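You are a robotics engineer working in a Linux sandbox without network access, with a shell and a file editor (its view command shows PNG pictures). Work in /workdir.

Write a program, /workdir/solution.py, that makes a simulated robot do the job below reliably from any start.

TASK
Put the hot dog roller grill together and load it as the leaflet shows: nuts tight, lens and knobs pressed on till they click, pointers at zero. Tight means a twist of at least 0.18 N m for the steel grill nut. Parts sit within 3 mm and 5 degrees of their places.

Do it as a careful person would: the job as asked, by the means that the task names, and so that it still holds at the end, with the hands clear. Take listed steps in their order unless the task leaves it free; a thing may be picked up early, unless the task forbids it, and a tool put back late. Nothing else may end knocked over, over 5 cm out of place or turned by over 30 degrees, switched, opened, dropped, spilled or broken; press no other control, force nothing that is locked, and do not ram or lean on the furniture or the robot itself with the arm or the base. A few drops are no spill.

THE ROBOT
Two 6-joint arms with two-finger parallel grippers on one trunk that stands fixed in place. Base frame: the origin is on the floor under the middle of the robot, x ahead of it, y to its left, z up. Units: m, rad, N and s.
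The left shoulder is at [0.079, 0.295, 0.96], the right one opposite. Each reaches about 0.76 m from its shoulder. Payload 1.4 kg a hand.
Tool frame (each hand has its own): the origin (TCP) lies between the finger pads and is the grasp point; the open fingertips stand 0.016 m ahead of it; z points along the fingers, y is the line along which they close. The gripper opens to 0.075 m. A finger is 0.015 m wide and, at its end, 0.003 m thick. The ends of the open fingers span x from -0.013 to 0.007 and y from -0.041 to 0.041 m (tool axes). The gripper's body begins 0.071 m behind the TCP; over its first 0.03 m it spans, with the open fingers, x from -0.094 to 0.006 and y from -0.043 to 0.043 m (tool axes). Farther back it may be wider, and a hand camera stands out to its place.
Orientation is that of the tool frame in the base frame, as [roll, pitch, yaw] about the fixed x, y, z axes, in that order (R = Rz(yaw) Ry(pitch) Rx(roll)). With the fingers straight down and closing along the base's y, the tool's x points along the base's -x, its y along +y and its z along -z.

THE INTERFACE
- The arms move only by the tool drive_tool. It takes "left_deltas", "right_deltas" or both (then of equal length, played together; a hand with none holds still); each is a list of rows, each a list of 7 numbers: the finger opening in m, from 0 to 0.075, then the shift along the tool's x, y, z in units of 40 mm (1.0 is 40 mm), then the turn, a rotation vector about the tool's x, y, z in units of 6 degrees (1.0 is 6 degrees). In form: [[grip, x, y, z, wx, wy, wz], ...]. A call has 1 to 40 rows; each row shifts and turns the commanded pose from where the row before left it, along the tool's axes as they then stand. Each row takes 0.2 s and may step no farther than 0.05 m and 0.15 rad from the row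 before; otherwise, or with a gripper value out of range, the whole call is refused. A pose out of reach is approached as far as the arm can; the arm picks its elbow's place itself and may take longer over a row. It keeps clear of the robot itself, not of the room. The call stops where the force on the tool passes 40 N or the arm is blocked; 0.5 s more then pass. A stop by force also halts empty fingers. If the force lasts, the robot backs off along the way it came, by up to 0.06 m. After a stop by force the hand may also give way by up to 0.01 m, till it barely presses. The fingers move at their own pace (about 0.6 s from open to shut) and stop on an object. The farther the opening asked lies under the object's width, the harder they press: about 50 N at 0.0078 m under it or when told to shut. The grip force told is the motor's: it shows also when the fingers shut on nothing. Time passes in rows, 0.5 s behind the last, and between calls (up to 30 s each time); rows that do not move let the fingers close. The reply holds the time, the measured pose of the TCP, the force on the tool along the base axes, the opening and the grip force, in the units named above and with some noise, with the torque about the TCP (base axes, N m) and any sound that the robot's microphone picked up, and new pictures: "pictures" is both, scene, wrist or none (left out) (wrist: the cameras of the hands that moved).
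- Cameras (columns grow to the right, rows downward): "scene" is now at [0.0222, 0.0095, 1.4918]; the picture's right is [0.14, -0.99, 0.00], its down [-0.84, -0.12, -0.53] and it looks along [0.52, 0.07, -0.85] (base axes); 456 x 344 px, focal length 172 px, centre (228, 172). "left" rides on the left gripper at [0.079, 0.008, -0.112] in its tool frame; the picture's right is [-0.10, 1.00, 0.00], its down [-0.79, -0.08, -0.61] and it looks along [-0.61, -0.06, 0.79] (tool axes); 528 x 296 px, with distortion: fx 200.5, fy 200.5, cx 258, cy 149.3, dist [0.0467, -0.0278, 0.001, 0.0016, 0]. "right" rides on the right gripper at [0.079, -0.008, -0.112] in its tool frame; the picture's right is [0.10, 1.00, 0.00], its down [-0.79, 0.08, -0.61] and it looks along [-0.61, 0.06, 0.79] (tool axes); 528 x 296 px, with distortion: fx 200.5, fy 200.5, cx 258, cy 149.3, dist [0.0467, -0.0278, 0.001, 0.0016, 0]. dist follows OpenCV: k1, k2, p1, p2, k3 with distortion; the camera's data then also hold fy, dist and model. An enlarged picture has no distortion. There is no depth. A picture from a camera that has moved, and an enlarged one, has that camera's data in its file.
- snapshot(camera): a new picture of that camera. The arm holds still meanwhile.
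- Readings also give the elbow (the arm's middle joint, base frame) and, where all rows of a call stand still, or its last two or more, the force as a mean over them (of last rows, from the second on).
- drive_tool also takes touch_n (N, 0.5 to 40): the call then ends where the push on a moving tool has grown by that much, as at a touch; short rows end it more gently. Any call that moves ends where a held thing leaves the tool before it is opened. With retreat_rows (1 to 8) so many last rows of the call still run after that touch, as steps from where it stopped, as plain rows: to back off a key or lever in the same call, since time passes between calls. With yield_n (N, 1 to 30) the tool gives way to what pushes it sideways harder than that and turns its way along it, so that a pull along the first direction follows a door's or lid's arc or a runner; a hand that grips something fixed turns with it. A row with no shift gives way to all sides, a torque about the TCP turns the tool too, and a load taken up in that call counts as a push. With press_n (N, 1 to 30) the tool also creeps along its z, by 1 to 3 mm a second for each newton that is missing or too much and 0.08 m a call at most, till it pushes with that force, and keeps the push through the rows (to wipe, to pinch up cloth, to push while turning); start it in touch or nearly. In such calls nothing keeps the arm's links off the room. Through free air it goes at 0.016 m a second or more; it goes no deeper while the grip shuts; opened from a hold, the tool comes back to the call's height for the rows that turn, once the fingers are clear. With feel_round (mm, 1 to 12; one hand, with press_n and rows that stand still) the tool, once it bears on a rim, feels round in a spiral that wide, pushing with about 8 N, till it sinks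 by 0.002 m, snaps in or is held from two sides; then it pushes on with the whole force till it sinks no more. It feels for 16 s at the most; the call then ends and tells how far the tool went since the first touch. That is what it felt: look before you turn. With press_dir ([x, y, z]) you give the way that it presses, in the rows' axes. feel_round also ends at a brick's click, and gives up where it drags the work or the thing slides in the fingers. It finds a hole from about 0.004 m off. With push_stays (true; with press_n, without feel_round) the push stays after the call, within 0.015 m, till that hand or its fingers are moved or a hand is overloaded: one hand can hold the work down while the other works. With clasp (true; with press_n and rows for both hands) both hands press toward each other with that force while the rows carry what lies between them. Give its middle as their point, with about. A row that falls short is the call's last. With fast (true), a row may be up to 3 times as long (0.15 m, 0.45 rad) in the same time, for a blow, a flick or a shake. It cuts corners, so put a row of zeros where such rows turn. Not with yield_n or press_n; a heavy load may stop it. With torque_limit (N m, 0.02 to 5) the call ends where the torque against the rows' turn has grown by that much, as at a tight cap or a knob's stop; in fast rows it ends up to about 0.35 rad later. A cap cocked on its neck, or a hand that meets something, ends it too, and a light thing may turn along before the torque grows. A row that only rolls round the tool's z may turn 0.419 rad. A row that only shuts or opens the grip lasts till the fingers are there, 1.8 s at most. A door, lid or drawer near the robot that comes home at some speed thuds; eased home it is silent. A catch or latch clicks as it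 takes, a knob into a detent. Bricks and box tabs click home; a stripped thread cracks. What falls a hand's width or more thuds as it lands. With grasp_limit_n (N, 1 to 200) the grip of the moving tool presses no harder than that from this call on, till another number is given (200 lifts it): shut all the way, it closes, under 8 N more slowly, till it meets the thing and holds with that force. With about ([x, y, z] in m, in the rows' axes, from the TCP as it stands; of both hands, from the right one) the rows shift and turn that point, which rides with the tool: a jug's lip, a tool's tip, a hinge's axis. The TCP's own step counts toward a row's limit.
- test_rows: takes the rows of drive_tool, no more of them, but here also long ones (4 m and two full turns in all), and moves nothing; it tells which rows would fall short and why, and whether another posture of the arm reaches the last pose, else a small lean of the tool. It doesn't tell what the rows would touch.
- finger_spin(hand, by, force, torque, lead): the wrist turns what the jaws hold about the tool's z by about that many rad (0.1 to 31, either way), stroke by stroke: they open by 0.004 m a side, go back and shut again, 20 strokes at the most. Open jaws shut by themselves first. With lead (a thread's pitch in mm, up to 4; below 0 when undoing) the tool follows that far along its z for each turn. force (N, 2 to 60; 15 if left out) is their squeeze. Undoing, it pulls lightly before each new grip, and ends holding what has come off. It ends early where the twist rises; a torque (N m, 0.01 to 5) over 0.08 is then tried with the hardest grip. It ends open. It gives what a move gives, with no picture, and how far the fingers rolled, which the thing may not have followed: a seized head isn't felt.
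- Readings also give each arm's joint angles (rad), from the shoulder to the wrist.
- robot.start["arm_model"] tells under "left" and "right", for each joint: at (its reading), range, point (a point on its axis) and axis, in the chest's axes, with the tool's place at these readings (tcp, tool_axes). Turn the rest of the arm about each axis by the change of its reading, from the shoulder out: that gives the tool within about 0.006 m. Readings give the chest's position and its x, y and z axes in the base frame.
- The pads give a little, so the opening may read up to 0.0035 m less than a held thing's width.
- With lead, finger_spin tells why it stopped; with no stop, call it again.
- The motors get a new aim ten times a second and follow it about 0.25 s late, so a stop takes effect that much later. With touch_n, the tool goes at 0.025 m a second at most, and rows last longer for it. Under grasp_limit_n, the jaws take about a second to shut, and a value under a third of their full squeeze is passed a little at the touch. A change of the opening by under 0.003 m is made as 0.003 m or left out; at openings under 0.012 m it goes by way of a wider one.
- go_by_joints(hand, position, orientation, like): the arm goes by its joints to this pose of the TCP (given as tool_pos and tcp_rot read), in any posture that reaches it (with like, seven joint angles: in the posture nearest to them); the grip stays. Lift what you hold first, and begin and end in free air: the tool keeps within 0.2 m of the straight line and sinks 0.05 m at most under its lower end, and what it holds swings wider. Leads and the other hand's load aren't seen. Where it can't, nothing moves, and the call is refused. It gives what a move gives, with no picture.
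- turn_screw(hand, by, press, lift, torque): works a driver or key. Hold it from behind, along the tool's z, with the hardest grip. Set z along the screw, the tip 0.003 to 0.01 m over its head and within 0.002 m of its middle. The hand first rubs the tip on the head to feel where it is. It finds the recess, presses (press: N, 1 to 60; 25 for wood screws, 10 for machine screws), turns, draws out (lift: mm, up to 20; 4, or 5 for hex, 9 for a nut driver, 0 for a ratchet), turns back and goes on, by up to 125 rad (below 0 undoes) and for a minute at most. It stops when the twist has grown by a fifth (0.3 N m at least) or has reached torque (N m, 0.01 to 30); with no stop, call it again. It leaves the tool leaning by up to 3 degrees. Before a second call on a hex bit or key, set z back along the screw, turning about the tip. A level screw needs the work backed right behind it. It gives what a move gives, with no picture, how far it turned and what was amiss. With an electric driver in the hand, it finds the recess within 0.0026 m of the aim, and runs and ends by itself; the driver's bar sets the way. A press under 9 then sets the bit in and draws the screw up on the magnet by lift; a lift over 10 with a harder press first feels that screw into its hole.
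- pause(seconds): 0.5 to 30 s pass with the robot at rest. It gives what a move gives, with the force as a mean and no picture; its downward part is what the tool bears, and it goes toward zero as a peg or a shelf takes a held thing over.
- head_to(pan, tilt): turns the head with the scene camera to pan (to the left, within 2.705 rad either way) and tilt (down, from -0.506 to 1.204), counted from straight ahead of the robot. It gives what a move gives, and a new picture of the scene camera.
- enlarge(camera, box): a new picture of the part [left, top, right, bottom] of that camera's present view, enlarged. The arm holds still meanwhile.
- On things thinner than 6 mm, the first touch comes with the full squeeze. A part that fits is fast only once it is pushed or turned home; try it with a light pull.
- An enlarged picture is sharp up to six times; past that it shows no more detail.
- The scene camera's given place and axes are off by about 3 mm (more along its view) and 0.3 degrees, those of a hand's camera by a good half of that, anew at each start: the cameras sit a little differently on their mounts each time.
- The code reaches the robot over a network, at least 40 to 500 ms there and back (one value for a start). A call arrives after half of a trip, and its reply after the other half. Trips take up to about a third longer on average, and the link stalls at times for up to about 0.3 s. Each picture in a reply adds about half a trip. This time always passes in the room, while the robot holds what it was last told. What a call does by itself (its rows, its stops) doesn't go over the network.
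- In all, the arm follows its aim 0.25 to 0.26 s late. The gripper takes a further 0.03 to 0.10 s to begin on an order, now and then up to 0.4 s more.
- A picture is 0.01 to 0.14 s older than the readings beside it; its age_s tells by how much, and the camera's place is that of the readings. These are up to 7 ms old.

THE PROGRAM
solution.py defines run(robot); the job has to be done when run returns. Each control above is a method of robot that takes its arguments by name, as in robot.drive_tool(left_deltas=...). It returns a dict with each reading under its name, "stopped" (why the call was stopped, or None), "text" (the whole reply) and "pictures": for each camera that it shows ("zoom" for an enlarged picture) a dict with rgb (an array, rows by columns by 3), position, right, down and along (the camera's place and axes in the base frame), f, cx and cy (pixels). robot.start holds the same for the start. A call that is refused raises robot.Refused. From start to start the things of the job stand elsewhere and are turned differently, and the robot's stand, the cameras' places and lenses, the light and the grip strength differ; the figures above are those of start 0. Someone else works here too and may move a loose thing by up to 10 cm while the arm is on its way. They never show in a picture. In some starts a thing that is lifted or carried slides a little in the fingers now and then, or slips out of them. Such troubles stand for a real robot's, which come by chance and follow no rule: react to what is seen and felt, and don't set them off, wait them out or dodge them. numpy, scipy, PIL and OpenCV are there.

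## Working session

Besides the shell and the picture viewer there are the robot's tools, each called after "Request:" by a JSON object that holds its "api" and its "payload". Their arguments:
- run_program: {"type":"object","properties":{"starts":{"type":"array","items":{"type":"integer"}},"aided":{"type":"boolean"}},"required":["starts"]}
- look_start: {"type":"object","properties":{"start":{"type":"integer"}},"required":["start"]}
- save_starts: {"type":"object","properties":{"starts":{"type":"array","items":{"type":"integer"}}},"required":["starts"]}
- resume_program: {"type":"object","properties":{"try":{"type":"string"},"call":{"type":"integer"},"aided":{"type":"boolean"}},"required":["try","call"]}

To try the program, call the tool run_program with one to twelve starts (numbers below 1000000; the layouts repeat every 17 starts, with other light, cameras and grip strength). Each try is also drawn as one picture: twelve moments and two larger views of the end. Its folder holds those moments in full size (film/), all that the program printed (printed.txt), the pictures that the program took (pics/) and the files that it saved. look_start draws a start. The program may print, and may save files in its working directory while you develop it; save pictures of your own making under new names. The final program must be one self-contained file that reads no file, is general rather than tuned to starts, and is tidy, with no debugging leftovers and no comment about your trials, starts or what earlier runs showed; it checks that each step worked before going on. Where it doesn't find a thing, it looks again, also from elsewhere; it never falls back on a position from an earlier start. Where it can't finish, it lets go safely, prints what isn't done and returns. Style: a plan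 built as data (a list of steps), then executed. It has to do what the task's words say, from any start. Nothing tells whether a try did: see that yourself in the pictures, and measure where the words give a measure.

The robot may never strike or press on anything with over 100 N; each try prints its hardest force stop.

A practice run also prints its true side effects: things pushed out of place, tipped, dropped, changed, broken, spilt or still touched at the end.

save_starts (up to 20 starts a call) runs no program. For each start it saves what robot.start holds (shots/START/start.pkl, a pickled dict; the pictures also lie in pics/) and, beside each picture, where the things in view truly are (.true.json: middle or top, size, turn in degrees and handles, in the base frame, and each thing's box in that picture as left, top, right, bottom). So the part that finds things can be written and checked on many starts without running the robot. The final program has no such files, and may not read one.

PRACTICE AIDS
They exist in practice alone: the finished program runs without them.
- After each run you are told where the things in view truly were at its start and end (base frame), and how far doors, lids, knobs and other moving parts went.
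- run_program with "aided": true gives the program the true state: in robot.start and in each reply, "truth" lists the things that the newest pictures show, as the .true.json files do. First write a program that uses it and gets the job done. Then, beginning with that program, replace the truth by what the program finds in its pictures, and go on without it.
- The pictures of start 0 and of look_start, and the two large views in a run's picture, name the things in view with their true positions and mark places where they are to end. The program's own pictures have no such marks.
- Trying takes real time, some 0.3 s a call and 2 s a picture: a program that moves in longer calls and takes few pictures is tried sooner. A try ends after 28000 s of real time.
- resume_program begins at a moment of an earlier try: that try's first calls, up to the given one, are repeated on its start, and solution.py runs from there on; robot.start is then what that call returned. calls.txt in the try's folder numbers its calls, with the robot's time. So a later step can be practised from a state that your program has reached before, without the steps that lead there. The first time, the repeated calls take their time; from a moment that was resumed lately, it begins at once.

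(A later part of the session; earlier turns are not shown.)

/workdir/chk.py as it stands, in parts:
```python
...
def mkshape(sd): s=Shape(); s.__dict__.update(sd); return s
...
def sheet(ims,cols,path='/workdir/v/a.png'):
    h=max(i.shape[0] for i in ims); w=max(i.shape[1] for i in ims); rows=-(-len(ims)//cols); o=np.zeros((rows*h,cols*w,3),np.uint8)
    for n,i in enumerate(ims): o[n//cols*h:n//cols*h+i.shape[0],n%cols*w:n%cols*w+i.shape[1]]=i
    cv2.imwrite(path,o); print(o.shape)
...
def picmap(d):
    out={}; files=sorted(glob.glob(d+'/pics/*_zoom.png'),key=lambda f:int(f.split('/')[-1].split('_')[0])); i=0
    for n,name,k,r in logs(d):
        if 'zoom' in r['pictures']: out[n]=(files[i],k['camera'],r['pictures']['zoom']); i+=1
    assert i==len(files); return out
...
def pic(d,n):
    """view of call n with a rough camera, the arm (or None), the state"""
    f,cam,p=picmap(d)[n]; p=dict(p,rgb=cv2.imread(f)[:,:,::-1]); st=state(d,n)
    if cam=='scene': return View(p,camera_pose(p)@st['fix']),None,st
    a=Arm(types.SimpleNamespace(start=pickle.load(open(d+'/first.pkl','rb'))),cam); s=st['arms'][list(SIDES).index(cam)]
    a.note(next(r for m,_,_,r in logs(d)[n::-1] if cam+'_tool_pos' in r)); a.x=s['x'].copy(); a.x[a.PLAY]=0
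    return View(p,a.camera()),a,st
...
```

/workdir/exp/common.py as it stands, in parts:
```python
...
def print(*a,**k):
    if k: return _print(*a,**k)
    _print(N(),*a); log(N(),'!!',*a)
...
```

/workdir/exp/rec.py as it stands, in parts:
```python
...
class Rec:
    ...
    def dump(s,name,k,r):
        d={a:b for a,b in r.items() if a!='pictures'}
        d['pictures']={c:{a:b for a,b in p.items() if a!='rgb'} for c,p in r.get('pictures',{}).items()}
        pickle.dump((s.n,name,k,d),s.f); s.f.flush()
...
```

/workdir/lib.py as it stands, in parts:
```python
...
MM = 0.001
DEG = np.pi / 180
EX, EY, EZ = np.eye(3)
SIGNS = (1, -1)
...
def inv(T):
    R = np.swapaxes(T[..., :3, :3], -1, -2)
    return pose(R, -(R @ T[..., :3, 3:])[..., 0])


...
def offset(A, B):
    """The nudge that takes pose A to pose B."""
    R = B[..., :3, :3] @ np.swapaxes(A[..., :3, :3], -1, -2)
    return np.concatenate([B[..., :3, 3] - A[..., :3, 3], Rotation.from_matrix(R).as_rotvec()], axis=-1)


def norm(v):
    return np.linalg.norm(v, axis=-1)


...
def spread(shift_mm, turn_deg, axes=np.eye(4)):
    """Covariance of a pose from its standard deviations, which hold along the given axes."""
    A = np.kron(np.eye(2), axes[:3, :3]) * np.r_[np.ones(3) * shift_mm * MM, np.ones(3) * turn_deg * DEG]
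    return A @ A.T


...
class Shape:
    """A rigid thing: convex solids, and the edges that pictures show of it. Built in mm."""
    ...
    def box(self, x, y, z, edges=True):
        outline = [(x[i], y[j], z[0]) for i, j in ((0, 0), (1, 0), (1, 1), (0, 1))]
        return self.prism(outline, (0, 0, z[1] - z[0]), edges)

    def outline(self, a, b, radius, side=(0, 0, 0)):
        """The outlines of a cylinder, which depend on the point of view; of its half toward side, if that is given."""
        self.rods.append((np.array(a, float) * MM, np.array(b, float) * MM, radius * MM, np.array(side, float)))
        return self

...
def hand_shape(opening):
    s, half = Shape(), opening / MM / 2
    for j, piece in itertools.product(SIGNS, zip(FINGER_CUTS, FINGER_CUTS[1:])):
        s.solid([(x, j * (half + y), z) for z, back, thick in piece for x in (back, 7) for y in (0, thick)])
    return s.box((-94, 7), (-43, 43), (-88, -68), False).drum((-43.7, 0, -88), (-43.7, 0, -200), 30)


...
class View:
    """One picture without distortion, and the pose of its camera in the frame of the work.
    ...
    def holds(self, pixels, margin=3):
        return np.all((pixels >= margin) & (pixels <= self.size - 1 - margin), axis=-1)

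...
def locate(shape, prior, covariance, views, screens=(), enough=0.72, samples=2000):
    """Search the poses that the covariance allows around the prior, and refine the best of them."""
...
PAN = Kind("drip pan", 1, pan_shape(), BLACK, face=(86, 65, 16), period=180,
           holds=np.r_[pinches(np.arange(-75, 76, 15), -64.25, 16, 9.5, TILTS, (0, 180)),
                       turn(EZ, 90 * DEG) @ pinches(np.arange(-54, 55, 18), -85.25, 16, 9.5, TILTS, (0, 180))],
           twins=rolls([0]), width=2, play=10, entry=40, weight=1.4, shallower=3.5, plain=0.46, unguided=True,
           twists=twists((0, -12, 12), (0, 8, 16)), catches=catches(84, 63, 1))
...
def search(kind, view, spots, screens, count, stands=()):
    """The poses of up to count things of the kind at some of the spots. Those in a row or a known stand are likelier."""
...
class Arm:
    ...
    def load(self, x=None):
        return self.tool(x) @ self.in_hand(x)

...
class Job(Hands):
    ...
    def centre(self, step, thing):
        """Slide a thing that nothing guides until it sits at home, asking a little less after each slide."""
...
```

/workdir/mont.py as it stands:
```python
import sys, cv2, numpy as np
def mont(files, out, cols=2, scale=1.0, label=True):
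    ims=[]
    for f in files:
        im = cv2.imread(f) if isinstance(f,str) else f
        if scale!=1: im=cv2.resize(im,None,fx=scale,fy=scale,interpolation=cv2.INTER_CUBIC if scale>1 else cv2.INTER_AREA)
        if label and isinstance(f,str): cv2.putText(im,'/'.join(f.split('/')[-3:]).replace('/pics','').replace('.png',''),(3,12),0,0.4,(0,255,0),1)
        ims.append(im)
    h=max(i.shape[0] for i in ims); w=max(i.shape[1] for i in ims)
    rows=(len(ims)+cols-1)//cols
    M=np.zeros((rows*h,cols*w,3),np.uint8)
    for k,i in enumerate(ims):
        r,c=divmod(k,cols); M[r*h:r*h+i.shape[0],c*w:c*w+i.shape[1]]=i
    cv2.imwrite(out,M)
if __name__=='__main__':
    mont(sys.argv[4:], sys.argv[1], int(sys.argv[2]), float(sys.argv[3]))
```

View /workdir/runs/024_start49/film.png

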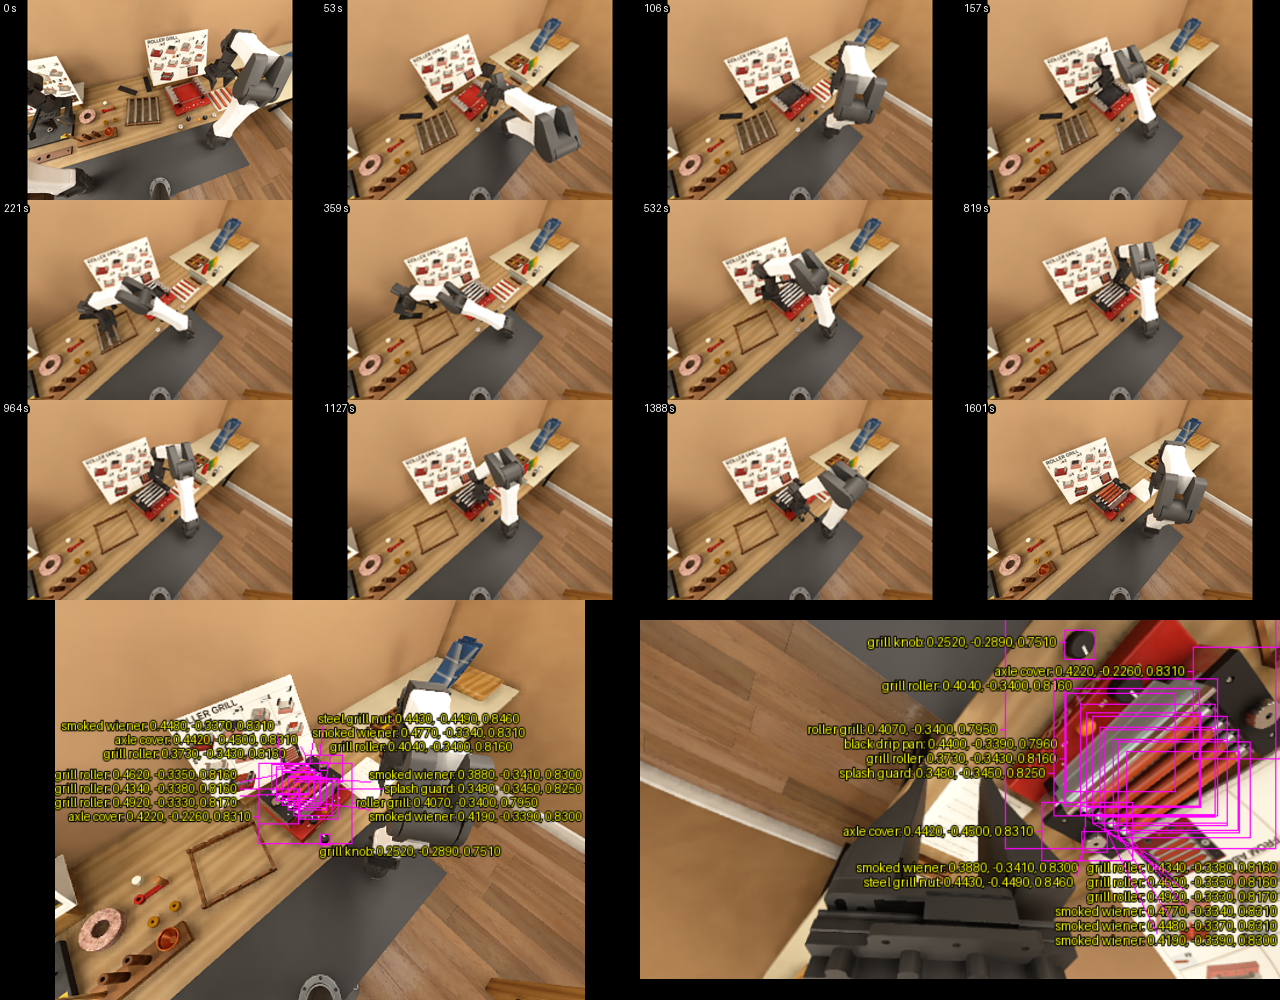

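```bash
cd /workdir; d=runs/024_start49; sed -n 17,71p $d/trace.txt | cut -c1-185; ls $d | grep "o_00[2-6]"
```

```text
#24 >> pick drip pan right cost 4.5 hold [-5 -64 24] tilt 30 lean 8 [157.5 -327.1 0.4] yaw 110.4
#24 >> take_hold drip pan right
#25  swing r q [-40 62 53 32 95 23] miss [-0.6 -1.6 -1.7 -0.3 0.4 -0.3] t 64
#26 SEE r pan ok share 0.83 n 190 off [1.7 -6.4 0.1 -1.0 0.1 -0.3] sd [0.54 0.80 0.36 0.16 0.22 0.11] tool [-0.1 2.2 -0.5 0.6 -0.0 0.2] 0.1s
#27   mv r way [4 -6 -26] miss [0.7 -0.3 -2.6 -0.4 0.1 -0.1] lead [0 0 0] F [-1.5 1.0 0.6] M [0.00 -0.02 0.00] w 21.9
#28   mv r way [3 1 -22] miss [-0.5 2.2 -4.9 0.4 0.5 0.1] lead [0 -0 -2] F [-1.5 1.0 -0.2] M [-0.01 -0.02 -0.03] w 21.9
#29   mv r way [-0 2 -5] miss [0.3 -0.4 2.3 0.2 -0.2 0.1] lead [0 1 -5] F [-0.7 -0.5 0.7] M [0.02 0.00 0.03] w 21.9
#30   mv r way [0 -0 2] miss [-0.1 -1.0 0.9 -0.1 -0.2 -0.1] lead [0 1 -4] F [-1.2 1.4 0.1] M [-0.02 -0.03 0.02] w 21.9
#31  jaws r 0.0 -> 2.4 f 58 moved [1.0 -1.7 0.8 -0.5 -0.2 0.1] F [0.9 -0.3 0.3]
#32   mv r way [-4 -2 35] miss [0.9 -1.4 5.7 -0.5 -0.5 0.0] lead [0 0 0] F [2.2 -2.8 -1.8] M [-0.05 0.15 0.03] w 2.4
#33 SEE r pan ok share 0.69 n 290 off [-0.0 0.6 -0.6 0.4 0.2 -0.0] sd [0.27 0.11 0.22 0.11 0.17 0.12] tool [0.0 0.0 0.0 0.0 0.0 -0.0] 0.6s
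#34  swing r q [2 8 120 45 120 84] miss [5.5 -1.4 2.4 -0.6 -1.4 -0.3] t 82
#35 SEE r pan ok share 0.65 n 271 off [0.1 -0.2 -0.2 -0.0 -0.0 -0.0] sd [0.17 0.17 0.20 0.10 0.15 0.10] tool [0.0 0.0 -0.0 0.0 -0.0 -0.0] 0.5s
#35 SEE r grill ok share 0.73 n 201 off [-2.2 -0.7 0.6 -0.0 0.2 -0.1] sd [0.14 0.49 0.20 0.15 0.13 0.11] tool [1.6 0.4 -0.7 0.0 -0.2 0.1] 0.1s
#36   mv r way [-2 0 -14] miss [0.7 0.4 -2.7 -0.1 0.2 0.2] lead [0 0 0] F [-0.3 0.0 -1.3] M [0.01 0.12 -0.01] w 2.4
#37   mv r way [1 0 -9] miss [-0.6 0.2 -0.6 -0.2 0.2 -0.0] lead [1 0 -2] F [0.0 0.0 -1.5] M [0.03 0.13 -0.04] w 2.4
#38 SEE r pan ok share 0.72 n 262 off [-0.5 5.0 -0.5 4.0 0.3 0.0] sd [0.14 0.13 0.22 0.11 0.11 0.08] tool [-0.0 -0.0 0.0 0.0 0.0 0.0] 0.6s
#38 SEE r grill ok share 0.69 n 225 off [-0.7 0.2 0.0 0.0 0.1 -0.0] sd [0.11 0.26 0.14 0.12 0.12 0.06] tool [0.5 -0.1 -0.0 -0.0 -0.1 -0.0] 0.4s
#39 OVER share 0.72 n 418 off [0.0 -0.1 0.3 -0.1 -0.2 -0.0]
#39 SEE r pan ok share 0.54 n 42 off [-0.1 -0.6 -0.1 -0.0 0.0 0.1] sd [0.47 0.71 0.61 0.42 0.36 0.38] tool [-0.0 -0.0 -0.0 -0.0 -0.0 0.0] 0.3s
#40   mv r way [-1 -2 -2] miss [-0.0 -0.1 0.0 -0.7 -0.1 -0.1] lead [1 0 -2] F [0.1 0.3 -2.0] M [-0.03 0.08 -0.01] w 2.4
#41   mv r way [-0 -0 0] miss [-0.0 -0.1 0.6 -0.1 -0.0 0.0] lead [1 0 -2] F [-1.0 0.4 -1.2] M [0.01 0.11 -0.02] w 2.4
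#42   mv r way [-0 -0 -9] miss [-1.1 -1.0 -0.3 -0.1 0.1 0.0] lead [1 0 -2] F [0.1 -0.2 -1.1] M [-0.01 0.09 0.02] w 2.4 push [0.0 0.0 0.0]
#43   mv r way [-1 -1 -7] miss [-0.8 -1.0 -0.1 -0.1 0.2 0.0] lead [1 0 -2] F [0.0 -0.3 -0.8] M [0.06 0.08 -0.04] w 2.4 push [-0.0 -0.0 -0.0]
#44   mv r way [-1 -1 -7] miss [-1.5 -0.8 0.5 -0.0 0.2 -0.1] lead [1 0 -2] F [-0.2 -0.2 -1.4] M [0.01 0.09 -0.02] w 2.4 push [-0.0 -0.0 -0.0]
#45   mv r way [-1 -1 -7] miss [-1.8 -1.0 0.0 -0.1 0.1 0.0] lead [1 0 -2] F [0.4 0.4 -1.3] M [0.01 0.06 0.01] w 2.4 push [-0.0 -0.0 -0.0]
#46   mv r way [-2 -1 -7] miss [-4.5 -1.2 -1.9 -0.1 0.9 0.0] lead [1 0 -2] F [-0.2 0.4 -0.6] M [0.05 0.04 -0.01] w 2.4 push [-0.0 -0.0 -0.0]
#47   mv r way [-5 -1 -7] miss [-7.4 -1.3 -3.7 -0.2 1.5 0.1] lead [1 0 -2] F [-0.3 -0.3 1.6] M [0.19 -0.12 0.11] w 2.4 push [-0.0 -0.0 -0.0]
#48   mv r way [-7 -1 -4] miss [-7.0 -1.5 -2.3 -0.2 1.6 0.4] lead [1 0 -2] F [-1.0 -0.5 2.6] M [0.36 -0.11 0.12] w 2.4 push [-0.0 -0.0 -1.2]
#48 << lower True [34.3 0.5 49.2] yaw -90.4
#50  jaws r 22.0 -> 22.3 f 0 moved [0.0 0.0 -0.0 0.0 -0.1 0.1] F [-0.6 -0.2 0.4]
#51   mv r way [-1 -0 35] miss [0.9 -0.0 2.6 0.0 -0.4 -0.0] lead [0 0 0] F [-0.4 0.0 -1.3] M [0.00 -0.01 -0.01] w 22.3
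#51 >> centre drip pan
#51 >> look_down drip pan
#52  swing r q [-57 -17 115 80 90 0] miss [0.6 -1.4 1.9 -0.3 -0.2 -0.1] t 106
#53 OVER share 0.67 n 804 off [0.2 -0.4 -0.8 -0.1 0.1 -0.0]
#53 << check drip pan share 0.65 n 112 off [1.3 1.4 0.2 -0.1 -0.4 -0.4] sd [0.46 0.65 0.66 0.60 0.28 0.40] [27.9 1.3 45.2] yaw -90.4
#53 >> take_hold drip pan right
#54  swing r q [-16 15 117 44 90 67] miss [-0.3 0.7 -2.4 -0.1 0.4 -0.1] t 116
#55 SEE r pan ok share 0.90 n 204 off [5.6 0.1 0.8 0.4 -0.6 -0.1] sd [0.14 0.08 0.37 0.17 0.32 0.10] tool [-2.4 0.3 -0.5 0.0 0.5 0.0] 0.5s
#56   mv r way [5 1 -27] miss [-1.0 1.4 -3.0 0.2 0.3 0.0] lead [0 0 0] F [-0.7 0.5 0.3] M [-0.03 0.02 0.01] w 22.3
#57   mv r way [-1 1 -19] miss [-0.7 0.6 -0.5 0.1 0.2 0.1] lead [-1 1 -2] F [0.3 0.8 0.0] M [-0.03 0.00 0.00] w 22.3
#58  jaws r 0.0 -> 2.4 f 59 moved [-0.2 0.4 -0.5 -0.0 0.1 -0.1] F [-1.0 -1.1 0.6]
#59   mv r way [-1 -1 0] miss [-3.5 -0.9 -0.6 -0.1 0.6 -0.1] lead [-1 1 -2] F [1.1 0.7 0.4] M [-0.11 -0.10 -0.03] w 2.4
#60   mv r way [-4 -1 -1] miss [-3.2 -0.7 -0.3 -0.1 0.5 -0.1] lead [-3 0 -2] F [0.6 -0.1 0.6] M [0.05 -0.11 -0.02] w 2.4
#61   mv r way [-3 -1 -0] miss [-3.2 -0.5 -0.3 -0.1 0.6 -0.0] lead [-5 -0 -3] F [0.0 0.5 0.4] M [-0.04 -0.09 -0.02] w 2.4
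#62   mv r way [-3 -0 -0] miss [-2.3 -0.2 -0.3 0.0 0.7 -0.0] lead [-8 -0 -3] F [0.4 -0.4 -0.3] M [0.01 -0.11 0.03] w 2.4
#63   mv r way [-2 -0 -0] miss [-2.2 -0.0 -0.5 -0.0 0.7 0.1] lead [-9 -1 -3] F [1.8 -0.3 0.0] M [-0.04 -0.12 0.02] w 2.4
#64   mv r way [-2 -0 -0] miss [-1.2 0.2 -0.2 -0.0 0.6 -0.0] lead [-11 -1 -3] F [0.3 0.1 1.0] M [0.00 -0.13 0.02] w 2.4
#66  jaws r 22.0 -> 22.3 f 0 moved [-0.0 -0.1 0.0 -0.1 -0.0 0.1] F [-0.4 0.6 -0.1]
#67   mv r way [-1 -0 35] miss [0.6 -0.5 2.9 -0.2 -0.5 -0.0] lead [0 0 0] F [-0.4 0.3 0.7] M [-0.01 -0.02 0.00] w 22.3
#67 >> look_down drip pan
#68  swing r q [-57 -17 114 80 90 -0] miss [-1.1 0.8 -0.1 0.0 0.3 0.1] t 134
#69 OVER share 0.67 n 804 off [0.2 -0.4 -0.8 -0.1 0.1 -0.0]
#69 << check drip pan share 0.63 n 114 off [1.4 0.7 0.2 -0.2 -0.3 -0.1] sd [0.46 0.65 0.66 0.61 0.28 0.40] [27.9 0.6 45.2] yaw -90.1
o_0020_grill.jpg
o_0022_grill.jpg
o_0024_grill.jpg
o_0026_pan.jpg
o_0033_pan.jpg
o_0035_grill.jpg
o_0035_pan.jpg
o_0038_grill.jpg
o_0038_pan.jpg
o_0039_pan.jpg
o_0053_check0.jpg
o_0055_pan.jpg
o_0069_check0.jpg
```

```bash
cd /workdir; d=runs/024_start49; python3 mont.py v/a.png 2 0.9 $d/o_0035_pan.jpg $d/o_0038_pan.jpg $d/o_0069_check0.jpg $d/o_0055_pan.jpg
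```

```text
(no output)
```

View /workdir/v/a.png

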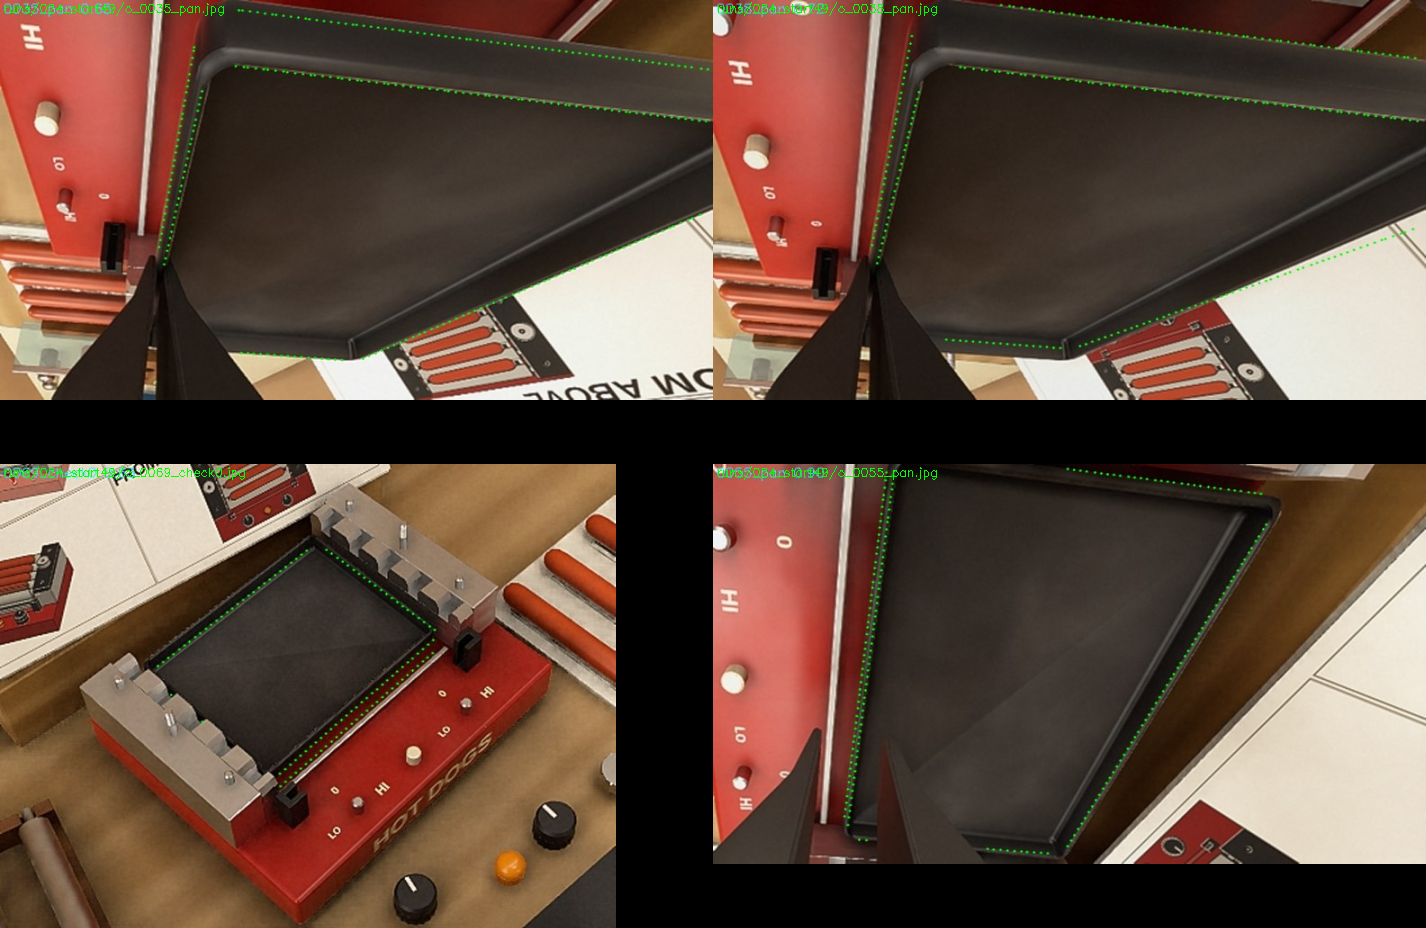

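```bash
cd /workdir; grep -n "def pan_shape" -A14 src/c_kit.py; cat src/b_shape.py | sed -n 1,128p; python3 -c "
import json
print([t for t in json.load(open('shots/0/pics/000_scene.true.json'))['things'] if 'pan' in t['name']])"
```

```text
48:def pan_shape():
49-    s = Shape().box((-82, 82), (-61, 61), (0, 2), False)
50-    for j in SIGNS:
51-        s.box((-83, 83), (j * 63.5, j * 64.8), (3.8, 15.2), False)
52-        s.box((j * 84.5, j * 85.8), (-62, 62), (3.8, 15.2), False)
53-        for r, z, up, out in ((0.8, 15.2, EZ, 0), (3.8, 3.8, -EZ, j)):
54-            s.outline((-80, j * (65 - r), z), (80, j * (65 - r), z), r, up + out * EY)
55-            s.outline((j * (86 - r), -59, z), (j * (86 - r), 59, z), r, up + out * EX)
56-    return s
57-
58-
59-def roller_shape():
60-    s = Shape().rod((-87.3, 0, 0), (87.3, 0, 0), 10.9)
61-    for j in SIGNS:
62-        s.rod((j * 88.3, 0, 0), (j * 102, 0, 0), 3.95)
# ---------------------------------------------------------------- shapes

class Shape:
    """A rigid thing: convex solids, and the edges that pictures show of it. Built in mm."""

    PITCH = 0.7

    def __init__(self):
        self.solids, self.corners, self.rods, self.balls = [], [], [], []
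        self.points, self.steps = np.zeros((0, 3)), np.zeros((0, 3))

    def solid(self, corners):
        corners = np.asarray(corners, float) * MM
        planes = ConvexHull(corners).equations
        self.solids.append(planes[np.unique(planes.round(5), axis=0, return_index=True)[1]])
        self.corners.append(corners)
        return self

    def _edge(self, points, steps):
        self.points = np.r_[self.points, points * MM]
        self.steps = np.r_[self.steps, np.broadcast_to(steps, points.shape) * MM]
        return self

    def line(self, *path):
        for a, b in zip(np.array(path[:-1], float), np.array(path[1:], float)):
            n = int(norm(b - a) / self.PITCH) + 1
            self._edge(a + np.outer(np.arange(n) + 0.5, b - a) / n, (b - a) / n)
        return self

    def ring(self, centre, radius, axis=EZ):
        u, v = across(axis)
        n = int(2 * np.pi * radius / self.PITCH * 2) + 1
        t = np.arange(n)[:, None] * 2 * np.pi / n
        return self._edge(np.array(centre) + radius * (np.cos(t) * u + np.sin(t) * v),
                          (np.cos(t) * v - np.sin(t) * u) * 2 * np.pi * radius / n)

    def prism(self, outline, along, edges=True):
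        a = np.asarray(outline, float)
        b = a + along
        if edges:
            self.line(*a, a[0]).line(*b, b[0])
            for p, q in zip(a, b):
                self.line(p, q)
        return self.solid(np.r_[a, b])

    def box(self, x, y, z, edges=True):
        outline = [(x[i], y[j], z[0]) for i, j in ((0, 0), (1, 0), (1, 1), (0, 1))]
        return self.prism(outline, (0, 0, z[1] - z[0]), edges)

    def outline(self, a, b, radius, side=(0, 0, 0)):
        """The outlines of a cylinder, which depend on the point of view; of its half toward side, if that is given."""
        self.rods.append((np.array(a, float) * MM, np.array(b, float) * MM, radius * MM, np.array(side, float)))
        return self

    def drum(self, a, b, radius, end_radius=None):
        u, v = across(np.subtract(b, a))
        t = np.linspace(0, 2 * np.pi, 16 if radius > 6 else 8, endpoint=False)[:, None]
        circle = np.cos(t) * u + np.sin(t) * v
        return self.solid(np.r_[radius * circle + a, (end_radius or radius) * circle + b])

    def rod(self, a, b, radius):
        return self.outline(a, b, radius).drum(a, b, radius)

    def ball(self, centre, radius, side):
        """The outline of the half of a ball that lies toward side."""
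        self.balls.append((np.array(centre, float) * MM, radius * MM, np.array(side, float)))
        return self

    def add(self, other, T):
        """Take in the solids of another shape at T."""
        for planes, corners in zip(other.solids, other.corners):
            normals = planes[:, :3] @ T[:3, :3].T
            self.solids.append(np.c_[normals, planes[:, 3] - normals @ T[:3, 3]])
            self.corners.append(apply(T, corners))
        return self

    def edges(self, eye):
        """Points on all edges and outlines as seen from eye, and the steps between them."""
        points, steps = [self.points], [self.steps]
        for a, b, radius, side in self.rods:
            axis = unit(b - a)
            out = eye - a - (eye - a) @ axis * axis
            k = radius / max(norm(out), radius)
            n = int(norm(b - a) / MM / self.PITCH) + 1
            for sign in (1, -1):
                rim = radius * (k * unit(out) + sign * np.sqrt(1 - k * k) * np.cross(axis, unit(out)))
                points.append(a + rim + np.outer(np.arange(n) + 0.5, b - a) / n)
                steps.append(np.tile((b - a) / n * (rim @ side >= 0), (n, 1)))
        for centre, radius, side in self.balls:
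            k = min(radius / norm(eye - centre), 1.0)
            u, v = across(eye - centre)
            t = np.linspace(0, 2 * np.pi, 96, endpoint=False)[:, None]
            r = radius * np.sqrt(1 - k * k)
            rim = radius * k * unit(eye - centre) + r * (np.cos(t) * u + np.sin(t) * v)
            points.append(centre + rim)
            steps.append((np.cos(t) * v - np.sin(t) * u) * r * 2 * np.pi / 96 * (rim @ side > 0)[:, None])
        return np.concatenate(points), np.concatenate(steps)

    def surface(self):
        """Points spread over the edges and corners."""
        return np.concatenate([self.edges(EZ)[0][::14], *[corners[::2] for corners in self.corners]])

    def hides(self, eye, points, margin):
        """Which points the solids, grown by margin, hide from the eye."""
        hidden = np.zeros(len(points), bool)
        rays = points - eye
        for planes in self.solids:
            room = margin - planes[:, :3] @ eye - planes[:, 3]
            rate = rays @ planes[:, :3].T
            t = room / np.where(np.abs(rate) < 1e-12, 1e-12, rate)
            enter = np.where(rate < 0, t, 0).max(axis=1, initial=0)
            leave = np.where(rate >= 0, t, 1).min(axis=1, initial=1)
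            hidden |= enter < leave
        return hidden

    def gap(self, points, most):
        """A lower bound for each point's distance from the solids, up to most; below 0 inside."""
        def near(points, corners):
            return np.all((points > corners.min(axis=0) - most) & (points < corners.max(axis=0) + most), axis=1)

        gaps = np.full(len(points), float(most))
        rows = np.flatnonzero(near(points, np.concatenate(self.corners)))
        for planes, corners in zip(self.solids, self.corners) if len(rows) else ():
            close = rows[near(points[rows], corners)]
            gaps[close] = np.minimum(gaps[close], (points[close] @ planes[:, :3].T + planes[:, 3]).max(axis=1))
        return gaps


[{'name': 'black drip pan', 'centre': [0.71, -0.352, 0.748], 'size': [0.172, 0.13, 0.016], 'yaw': -79.0, 'tilt': 0, 'foot_top_z': [0.74, 0.756], 'box': [291, 136, 329, 157]}]
```

```bash
cd /workdir; cat > t2.py <<'E'
from chk import *
d='runs/024_start49'
ims=[]
for n in (33,35,55):
    f=picmap(d)[n][0]; im=cv2.imread(f); im=(255*(im/255.)**0.5).astype(np.uint8); ims.append(cv2.resize(im,None,fx=1.5,fy=1.5,interpolation=cv2.INTER_CUBIC))
f=picmap(d)[69][0]; im=cv2.imread(f)[40:260,90:360]; im=(255*(im/255.)**0.5).astype(np.uint8); ims.append(cv2.resize(im,None,fx=2.4,fy=2.4,interpolation=cv2.INTER_CUBIC))
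sheet(ims,2)
E
python3 t2.py
```

```text
(1056, 1584, 3)
```

View /workdir/v/a.png

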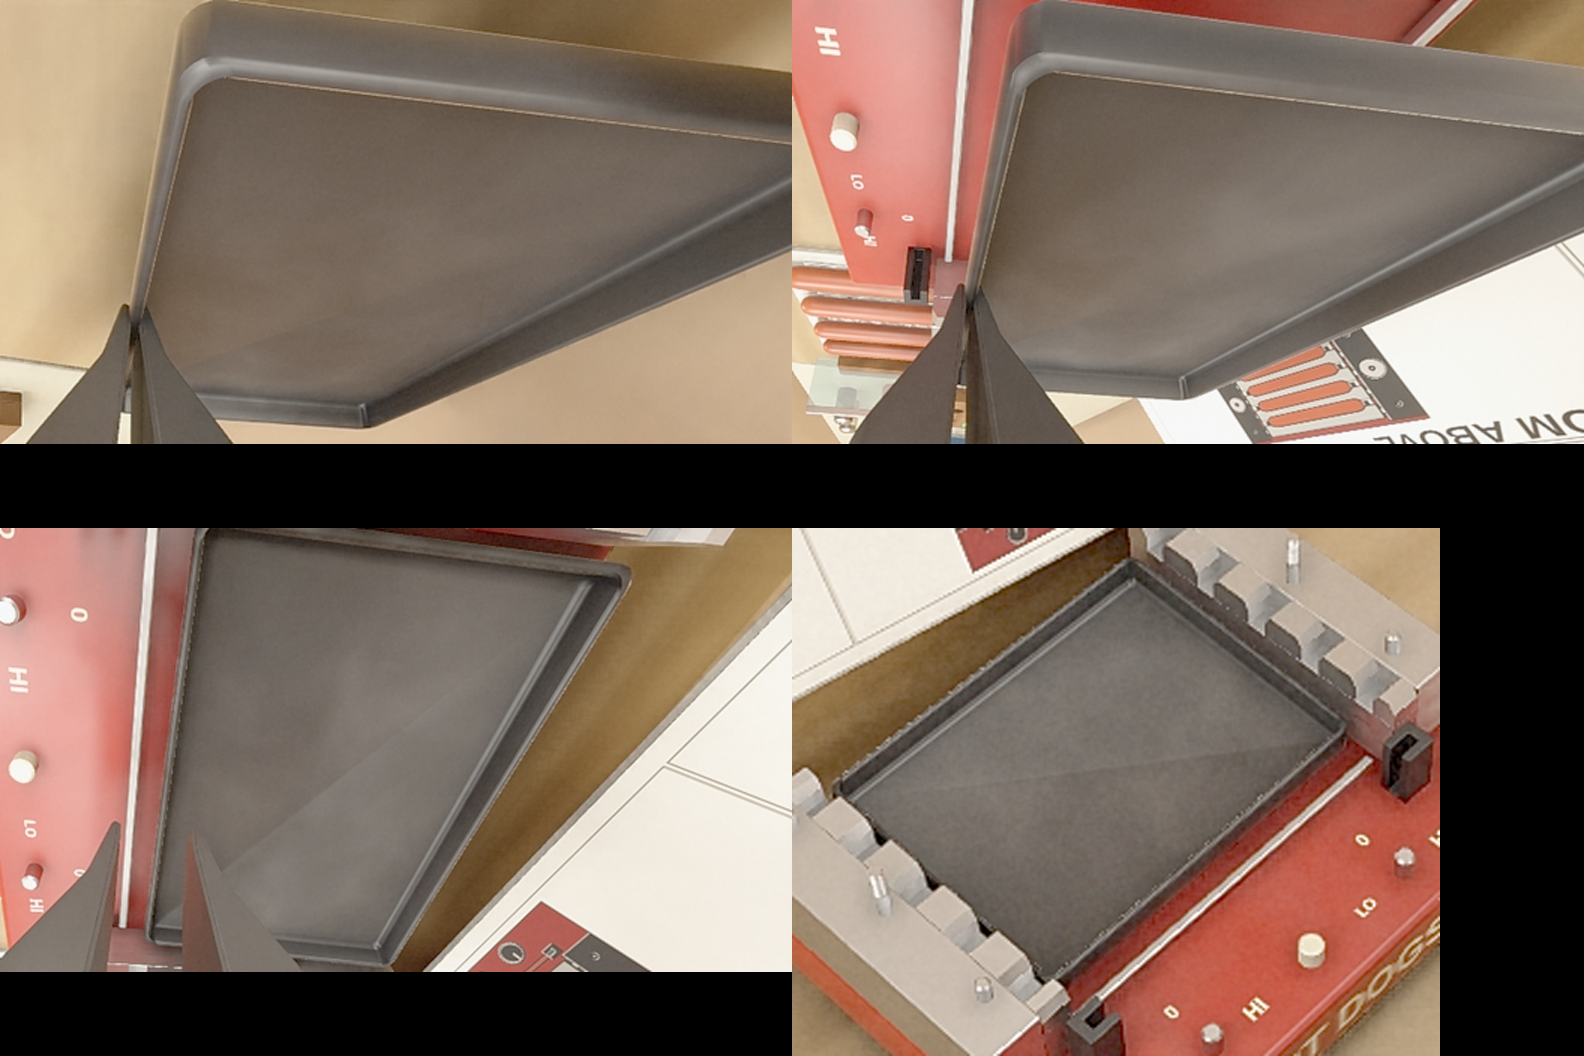

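```bash
cd /workdir; cat > panfit.py <<'E'
from chk import *
import re
def collect():
    out=[]
    for d in sorted(glob.glob('runs/02[014]_start*')+glob.glob('runs/019_start*')):
        hold=None; seen=0
        for l in open(d+'/trace.txt'):
            if 'STEP roller 1' in l: break
            m=re.search(r'>> pick drip pan (\w+) cost \S+ hold \[(.*?)\] tilt (\d+)',l)
            if m:
                p=np.array(m.group(2).split(),float); t=np.arccos(-PAN.holds[:,2,2])/DEG
                hold=PAN.holds[(norm(PAN.holds[:,:3,3]*1e3-p)+abs(t-float(m.group(3)))).argmin()]; seen=0; held=False
            if hold is not None and re.search(r'jaws . 0.0 ->',l): held=True
            if hold is not None and re.search(r'jaws . [1-9]',l): hold=None
            m=re.search(r'#(\d+) SEE (.) pan (\w+) share ([\d.]+)',l)
            if m and hold is not None and held and picmap(d)[int(m.group(1))][1]!='scene' and seen<3:
                n=int(m.group(1)); v,a,st=pic(d,n); seen+=1
                out.append((d,n,float(m.group(4)),v,a.tool()@inv(hold),[(hand_shape(a.width),a.tool(),2*MM)],a.tool()))
    return out
if __name__=='__main__':
    V=collect(); res=[]
    for d,n,sh,v,T,scr,tool in V:
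        f=locate(PAN.shape,T,spread((3,1.5,3),(2.5,3,2),tool),[v],scr,enough=1,samples=4000)
        res.append((d,n,dict(rgb=v.rgb,f=v.f,cx=v.centre[0]+.5,cy=v.centre[1]+.5),v.camera,f.T,scr[0][0].__dict__,tool,T)); print(d[5:],n,sh,round(f.share,2),f.count,offset(np.eye(4),inv(T)@f.T)*U)
    pickle.dump(res,open('panviews.pkl','wb'))
E
time python3 panfit.py
```

```text
019_start17 29 0.68 0.81 300 [-3.81 -0.96 -0.9  -1.18  0.34 -0.45]
019_start17 31 0.7 0.88 309 [-4.29 -1.07 -1.16 -1.44  0.29 -0.54]
019_start17 51 0.68 0.85 289 [ 1.54 -0.75 -0.54 -0.21  0.06  0.1 ]
019_start17 53 0.74 0.84 254 [ 2.88 -0.96 -0.55 -0.71 -0.45  0.28]
019_start17 57 0.78 0.86 254 [ 2.77 -0.96 -0.6  -0.62 -0.43  0.18]
019_start23 29 0.61 0.8 288 [ 0.44 -0.82 -1.44 -0.65 -0.41  0.01]
019_start23 31 0.76 0.86 255 [ 0.49  0.19 -1.89 -1.06 -0.51  0.34]
019_start23 35 0.75 0.85 254 [ 0.33  0.26 -1.98 -1.   -0.49  0.26]
019_start24 30 0.64 0.74 238 [ 3.06 -0.44  0.14 -0.76 -0.39 -0.01]
019_start24 32 0.66 0.74 193 [ 4.4  -1.26  0.44 -1.24 -0.63  1.2 ]
019_start24 35 0.68 0.83 192 [ 5.83 -1.06  1.02 -1.75 -0.67  0.57]
020_start20 30 0.81 0.81 257 [-0.26 -0.47  0.45 -0.56 -0.05 -0.31]
020_start20 33 0.75 0.76 253 [-0.52 -1.41  0.58 -0.74 -0.04 -0.94]
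020_start20 50 0.78 0.83 290 [ 0.36 -1.83 -1.16 -0.97 -0.01  0.8 ]
020_start20 53 0.7 0.85 255 [-0.28 -0.16 -1.93 -1.52 -0.29  0.92]
020_start20 56 0.75 0.85 256 [-0.45 -0.11 -1.89 -1.44 -0.2   0.84]
020_start22 31 0.69 0.69 297 [-2.02 -0.34  1.03 -0.34  0.39 -0.63]
020_start22 33 0.76 0.77 277 [-2.09 -0.46  1.08 -0.38  0.48 -0.7 ]
020_start22 36 0.78 0.78 277 [-1.92 -0.27  0.94 -0.22  0.46 -0.64]
020_start25 30 0.81 0.82 251 [-0.01 -0.6   0.5  -0.59  0.01  0.48]
020_start25 33 0.79 0.94 212 [ 0.03  0.43  0.07 -1.04 -0.25  0.38]
020_start25 36 0.84 0.91 215 [ 0.37 -0.48  0.16 -0.79 -0.3  -0.14]
020_start29 30 0.87 0.88 288 [ 1.87 -0.75  0.19 -0.65 -0.31  0.31]
020_start29 33 0.84 0.85 288 [ 1.8  -0.62 -0.17 -0.67 -0.37  0.1 ]
020_start29 52 0.84 0.84 264 [-0.88  0.56 -0.08 -0.97  0.17  1.17]
020_start29 55 0.86 0.9 226 [-1.36  0.99 -0.93 -0.74 -0.1  -0.08]
020_start29 58 0.87 0.88 226 [-1.37  1.01 -0.96 -0.75 -0.09 -0.19]
021_start34 31 0.77 0.79 295 [-1.43 -1.01  0.76 -1.16  0.62 -0.72]
021_start34 34 0.87 0.84 298 [ 0.01  0.34 -0.5  -0.59  0.35  0.11]
021_start34 51 0.87 0.83 289 [ 3.14 -1.5   1.18 -0.8   0.13  0.8 ]
021_start34 54 0.78 0.86 254 [ 2.04 -0.67  0.25 -0.75 -0.04  0.17]
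021_start34 57 0.83 0.91 252 [ 1.98 -0.72  0.38 -0.81  0.06  0.32]
021_start36 67 0.79 0.13 55 [-0.06 -0.41  0.02  0.05 -0.31 -0.21]
021_start36 104 0.87 0.7 29 [-0.15  1.05 -0.22 -0.96  0.18  2.04]
021_start36 106 0.64 0.42 50 [-0.66  0.8  -0.5  -0.99  0.64  2.81]
021_start36 109 0.67 0.47 122 [-0.04  1.9   0.18 -2.67 -0.05  1.72]
021_start37 29 0.81 0.81 254 [-0.82 -0.79 -0.4  -1.13  0.34 -0.53]
021_start37 32 0.76 0.79 249 [-1.   -1.44 -0.36 -1.46  0.35 -1.44]
021_start37 49 0.78 0.67 284 [-0.55  0.44  1.55  0.42  0.08 -0.88]
021_start37 52 0.67 0.87 251 [-1.9  -0.46  0.37 -0.92 -0.11  0.14]
021_start37 56 0.71 0.85 253 [-1.82 -0.47  0.37 -0.99 -0.1   0.17]
021_start38 29 0.92 0.93 208 [-1.57 -1.16 -3.6  -0.76  0.07 -0.  ]
021_start38 31 0.87 0.89 189 [-0.86 -0.64 -2.8  -0.45 -0.02 -0.23]
021_start38 34 0.89 0.94 160 [-0.13 -1.01 -6.27 -1.34  0.05  0.06]
024_start49 33 0.69 0.64 290 [-1.54 -0.07  1.4  -0.91  0.39 -0.05]
024_start49 35 0.65 0.59 271 [-1.7  -0.18  1.73 -1.45  0.5  -0.07]
024_start49 38 0.72 0.68 269 [-2.1  -1.39  2.17 -1.6   0.66 -0.96]
024_start52 39 0.81 0.77 250 [-0.29 -1.43 -1.92 -0.5  -0.08  0.52]
024_start52 42 0.91 0.95 221 [-0.83  0.17 -2.5  -0.42 -0.38 -0.57]
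024_start52 45 0.92 0.92 221 [-0.78 -0.02 -2.46 -0.4  -0.37 -0.64]
024_start53 77 0.9 0.9 291 [ 1.38 -0.46 -2.07 -0.93 -0.39  0.3 ]
024_start53 79 0.68 0.8 210 [ 2.68 -1.86 -4.42 -1.59 -3.82  0.26]
024_start53 82 0.7 0.78 217 [ 2.33 -1.69 -4.72 -1.48 -3.86  0.17]
024_start53 179 0.9 0.9 71 [-0.06  0.59 -0.    1.33 -0.25  1.45]
024_start53 181 0.85 0.87 72 [-0.47  2.86  0.63  0.97 -0.06  1.54]
024_start53 184 0.85 0.77 72 [ 0.15  0.51 -0.04  2.14 -0.04  1.5 ]
024_start53 290 0.93 0.79 71 [ 0.64 -1.3  -0.02 -0.25 -0.27  0.98]
024_start53 292 0.54 0.72 76 [-0.49  0.65 -0.06  1.19 -0.14  1.49]
024_start53 295 0.78 0.83 76 [-0.55  2.73  0.43  2.93  0.27  1.68]
024_start54 35 0.81 0.81 256 [-2.15 -1.18 -0.54 -0.79  0.18 -0.8 ]
024_start54 38 0.7 0.73 248 [-1.95 -1.17 -0.68 -1.03  0.21 -1.42]
024_start54 56 0.74 0.8 288 [ 0.35 -1.96  0.64 -0.84 -0.06  0.68]
024_start54 59 0.69 0.85 254 [-0.52  0.13 -0.26 -1.28 -0.32  0.43]
024_start54 62 0.76 0.83 253 [-0.59  0.07 -0.39 -1.26 -0.32  0.44]
real	0m41.421s
user	0m35.999s
sys	0m4.196s
```

```bash
cd /workdir; cat > panfit2.py <<'E'
from chk import *
from scipy.optimize import minimize
R=[r for r in pickle.load(open('panviews.pkl','rb')) if not('36' in r[0] or ('53' in r[0] and r[1]>100))][::2]
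V=[(View(r[2],r[3]),r[4],[(mkshape(r[5]),r[6],2*MM)],r[6],r[7],r[0][5:],r[1]) for r in R]
def shape(rb=3.8,rt=0.8,h=16,ina=0,inb=0,flare=0):
    s = Shape().box((-82, 82), (-61, 61), (0, 2), False)
    for j in SIGNS:
        s.box((-83, 83), (j * 63.5, j * 64.6), (max(rb,3), h-rt), False)
        s.box((j * 84.5, j * 85.6), (-62, 62), (max(rb,3), h-rt), False)
        for r, z, up, out,f in ((rt, h-rt, EZ, 0,0), (rb, rb, -EZ, j,flare)):
            s.outline((-80, j * (65 -inb-f- r), z), (80, j * (65-inb-f - r), z), r, up + out * EY)
            s.outline((j * (86-ina-f - r), -59, z), (j * (86-ina-f - r), 59, z), r, up + out * EX)
    return s
def score(**k):
    s=shape(**k); fs=[locate(s,T,spread((2,1.5,2),(1.5,1,1),tool),[v],scr,enough=1,samples=300) for v,T,scr,tool,*_ in V]
    sh=np.array([f.share for f in fs]); off=np.array([offset(np.eye(4),inv(v[4])@f.T)*U for v,f in zip(V,fs)])
    print(k,'mean %.3f min %.2f'%(sh.mean(),sh.min()),np.median(off,axis=0),flush=True); return sh
if __name__=='__main__':
    for k in eval(sys.argv[1]): score(**k)
E
export OMP_NUM_THREADS=1; (python3 panfit2.py "[{},dict(rb=3),dict(rb=2.2),dict(rb=1.5),dict(rb=4.5)]" & python3 panfit2.py "[dict(rt=.5),dict(rt=1.1),dict(h=16.6),dict(ina=.6),dict(ina=-.6),dict(inb=.5)]"; wait)
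```

```text
{} mean 0.825 min 0.63 [-0.69 -0.47 -0.26 -0.93 -0.04  0.11]
{'rt': 0.5} mean 0.800 min 0.60 [-0.58 -1.11 -0.04 -1.05 -0.13  0.21]
{'rb': 3} mean 0.824 min 0.67 [-1.2  -0.07 -0.28 -0.8   0.01 -0.23]
{'rt': 1.1} mean 0.840 min 0.74 [-0.88 -0.43 -0.14 -0.83 -0.01 -0.16]
{'rb': 2.2} mean 0.815 min 0.69 [-1.   -0.36 -0.59 -0.55 -0.02 -0.36]
{'h': 16.6} mean 0.813 min 0.68 [-1.32 -0.64 -1.02 -0.81 -0.05 -0.31]
{'rb': 1.5} mean 0.813 min 0.73 [-0.72 -0.32 -0.67 -0.53 -0.02 -0.23]
{'ina': 0.6} mean 0.810 min 0.63 [-0.26 -0.61 -0.15 -1.03 -0.04  0.07]
{'rb': 4.5} mean 0.801 min 0.60 [ 0.21 -0.95  0.02 -1.07 -0.1   0.14]
{'ina': -0.6} mean 0.816 min 0.67 [-1.1  -0.64 -0.13 -0.81 -0.13 -0.18]
{'inb': 0.5} mean 0.812 min 0.64 [-0.6  -0.81 -0.07 -0.82 -0.06 -0.05]
```

```bash
cd /workdir; export OMP_NUM_THREADS=1; (python3 panfit2.py "[dict(rt=1.3),dict(rt=1.6),dict(rt=1.1,rb=3),dict(rt=1.3,rb=3),dict(rt=1.3,rb=2.2),dict(rt=1.1,rb=2.2),dict(rt=1.1,rb=1.2)]" & python3 panfit2.py "[dict(rt=1.1,rb=3,h=15.5),dict(rt=1.1,rb=3,h=16.4),dict(rt=1.1,rb=3,ina=.4),dict(rt=1.1,rb=3,ina=-.4),dict(rt=1.1,rb=3,inb=.4),dict(rt=1.1,rb=3,inb=-.4),dict(rt=1.1,rb=2,flare=1)]"; wait)
```

```text
{'rt': 1.1, 'rb': 3, 'h': 15.5} mean 0.833 min 0.68 [-0.54 -0.35  0.47 -0.88 -0.06 -0.17]
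{'rt': 1.3} mean 0.831 min 0.72 [-0.76 -0.49 -0.26 -0.82  0.03 -0.17]
{'rt': 1.1, 'rb': 3, 'h': 16.4} mean 0.814 min 0.72 [-1.03 -0.21 -0.94 -0.47  0.04 -0.29]
{'rt': 1.6} mean 0.823 min 0.69 [-0.93 -0.5  -0.35 -0.52 -0.01 -0.24]
{'rt': 1.1, 'rb': 3, 'ina': 0.4} mean 0.821 min 0.70 [-1.31 -0.5  -0.45 -0.68  0.07 -0.17]
{'rt': 1.1, 'rb': 3} mean 0.821 min 0.70 [-1.23 -0.36 -0.52 -0.6   0.02 -0.25]
{'rt': 1.1, 'rb': 3, 'ina': -0.4} mean 0.818 min 0.70 [-1.27 -0.4  -0.57 -0.57 -0.02 -0.29]
{'rt': 1.3, 'rb': 3} mean 0.817 min 0.70 [-1.1  -0.37 -0.52 -0.48  0.02 -0.29]
{'rt': 1.1, 'rb': 3, 'inb': 0.4} mean 0.817 min 0.69 [-1.63 -0.61 -0.43 -0.48 -0.01 -0.33]
{'rt': 1.3, 'rb': 2.2} mean 0.815 min 0.73 [-0.4  -0.29 -0.47 -0.54 -0.   -0.2 ]
{'rt': 1.1, 'rb': 3, 'inb': -0.4} mean 0.815 min 0.69 [-1.6  -0.18 -0.44 -0.73  0.04 -0.4 ]
{'rt': 1.1, 'rb': 2.2} mean 0.820 min 0.72 [-0.77 -0.35 -0.43 -0.47  0.01 -0.37]
{'rt': 1.1, 'rb': 2, 'flare': 1} mean 0.835 min 0.74 [-1.23 -0.38 -0.34 -0.78  0.03 -0.2 ]
{'rt': 1.1, 'rb': 1.2} mean 0.801 min 0.69 [-0.85 -0.1  -0.53 -0.57 -0.03 -0.22]
```

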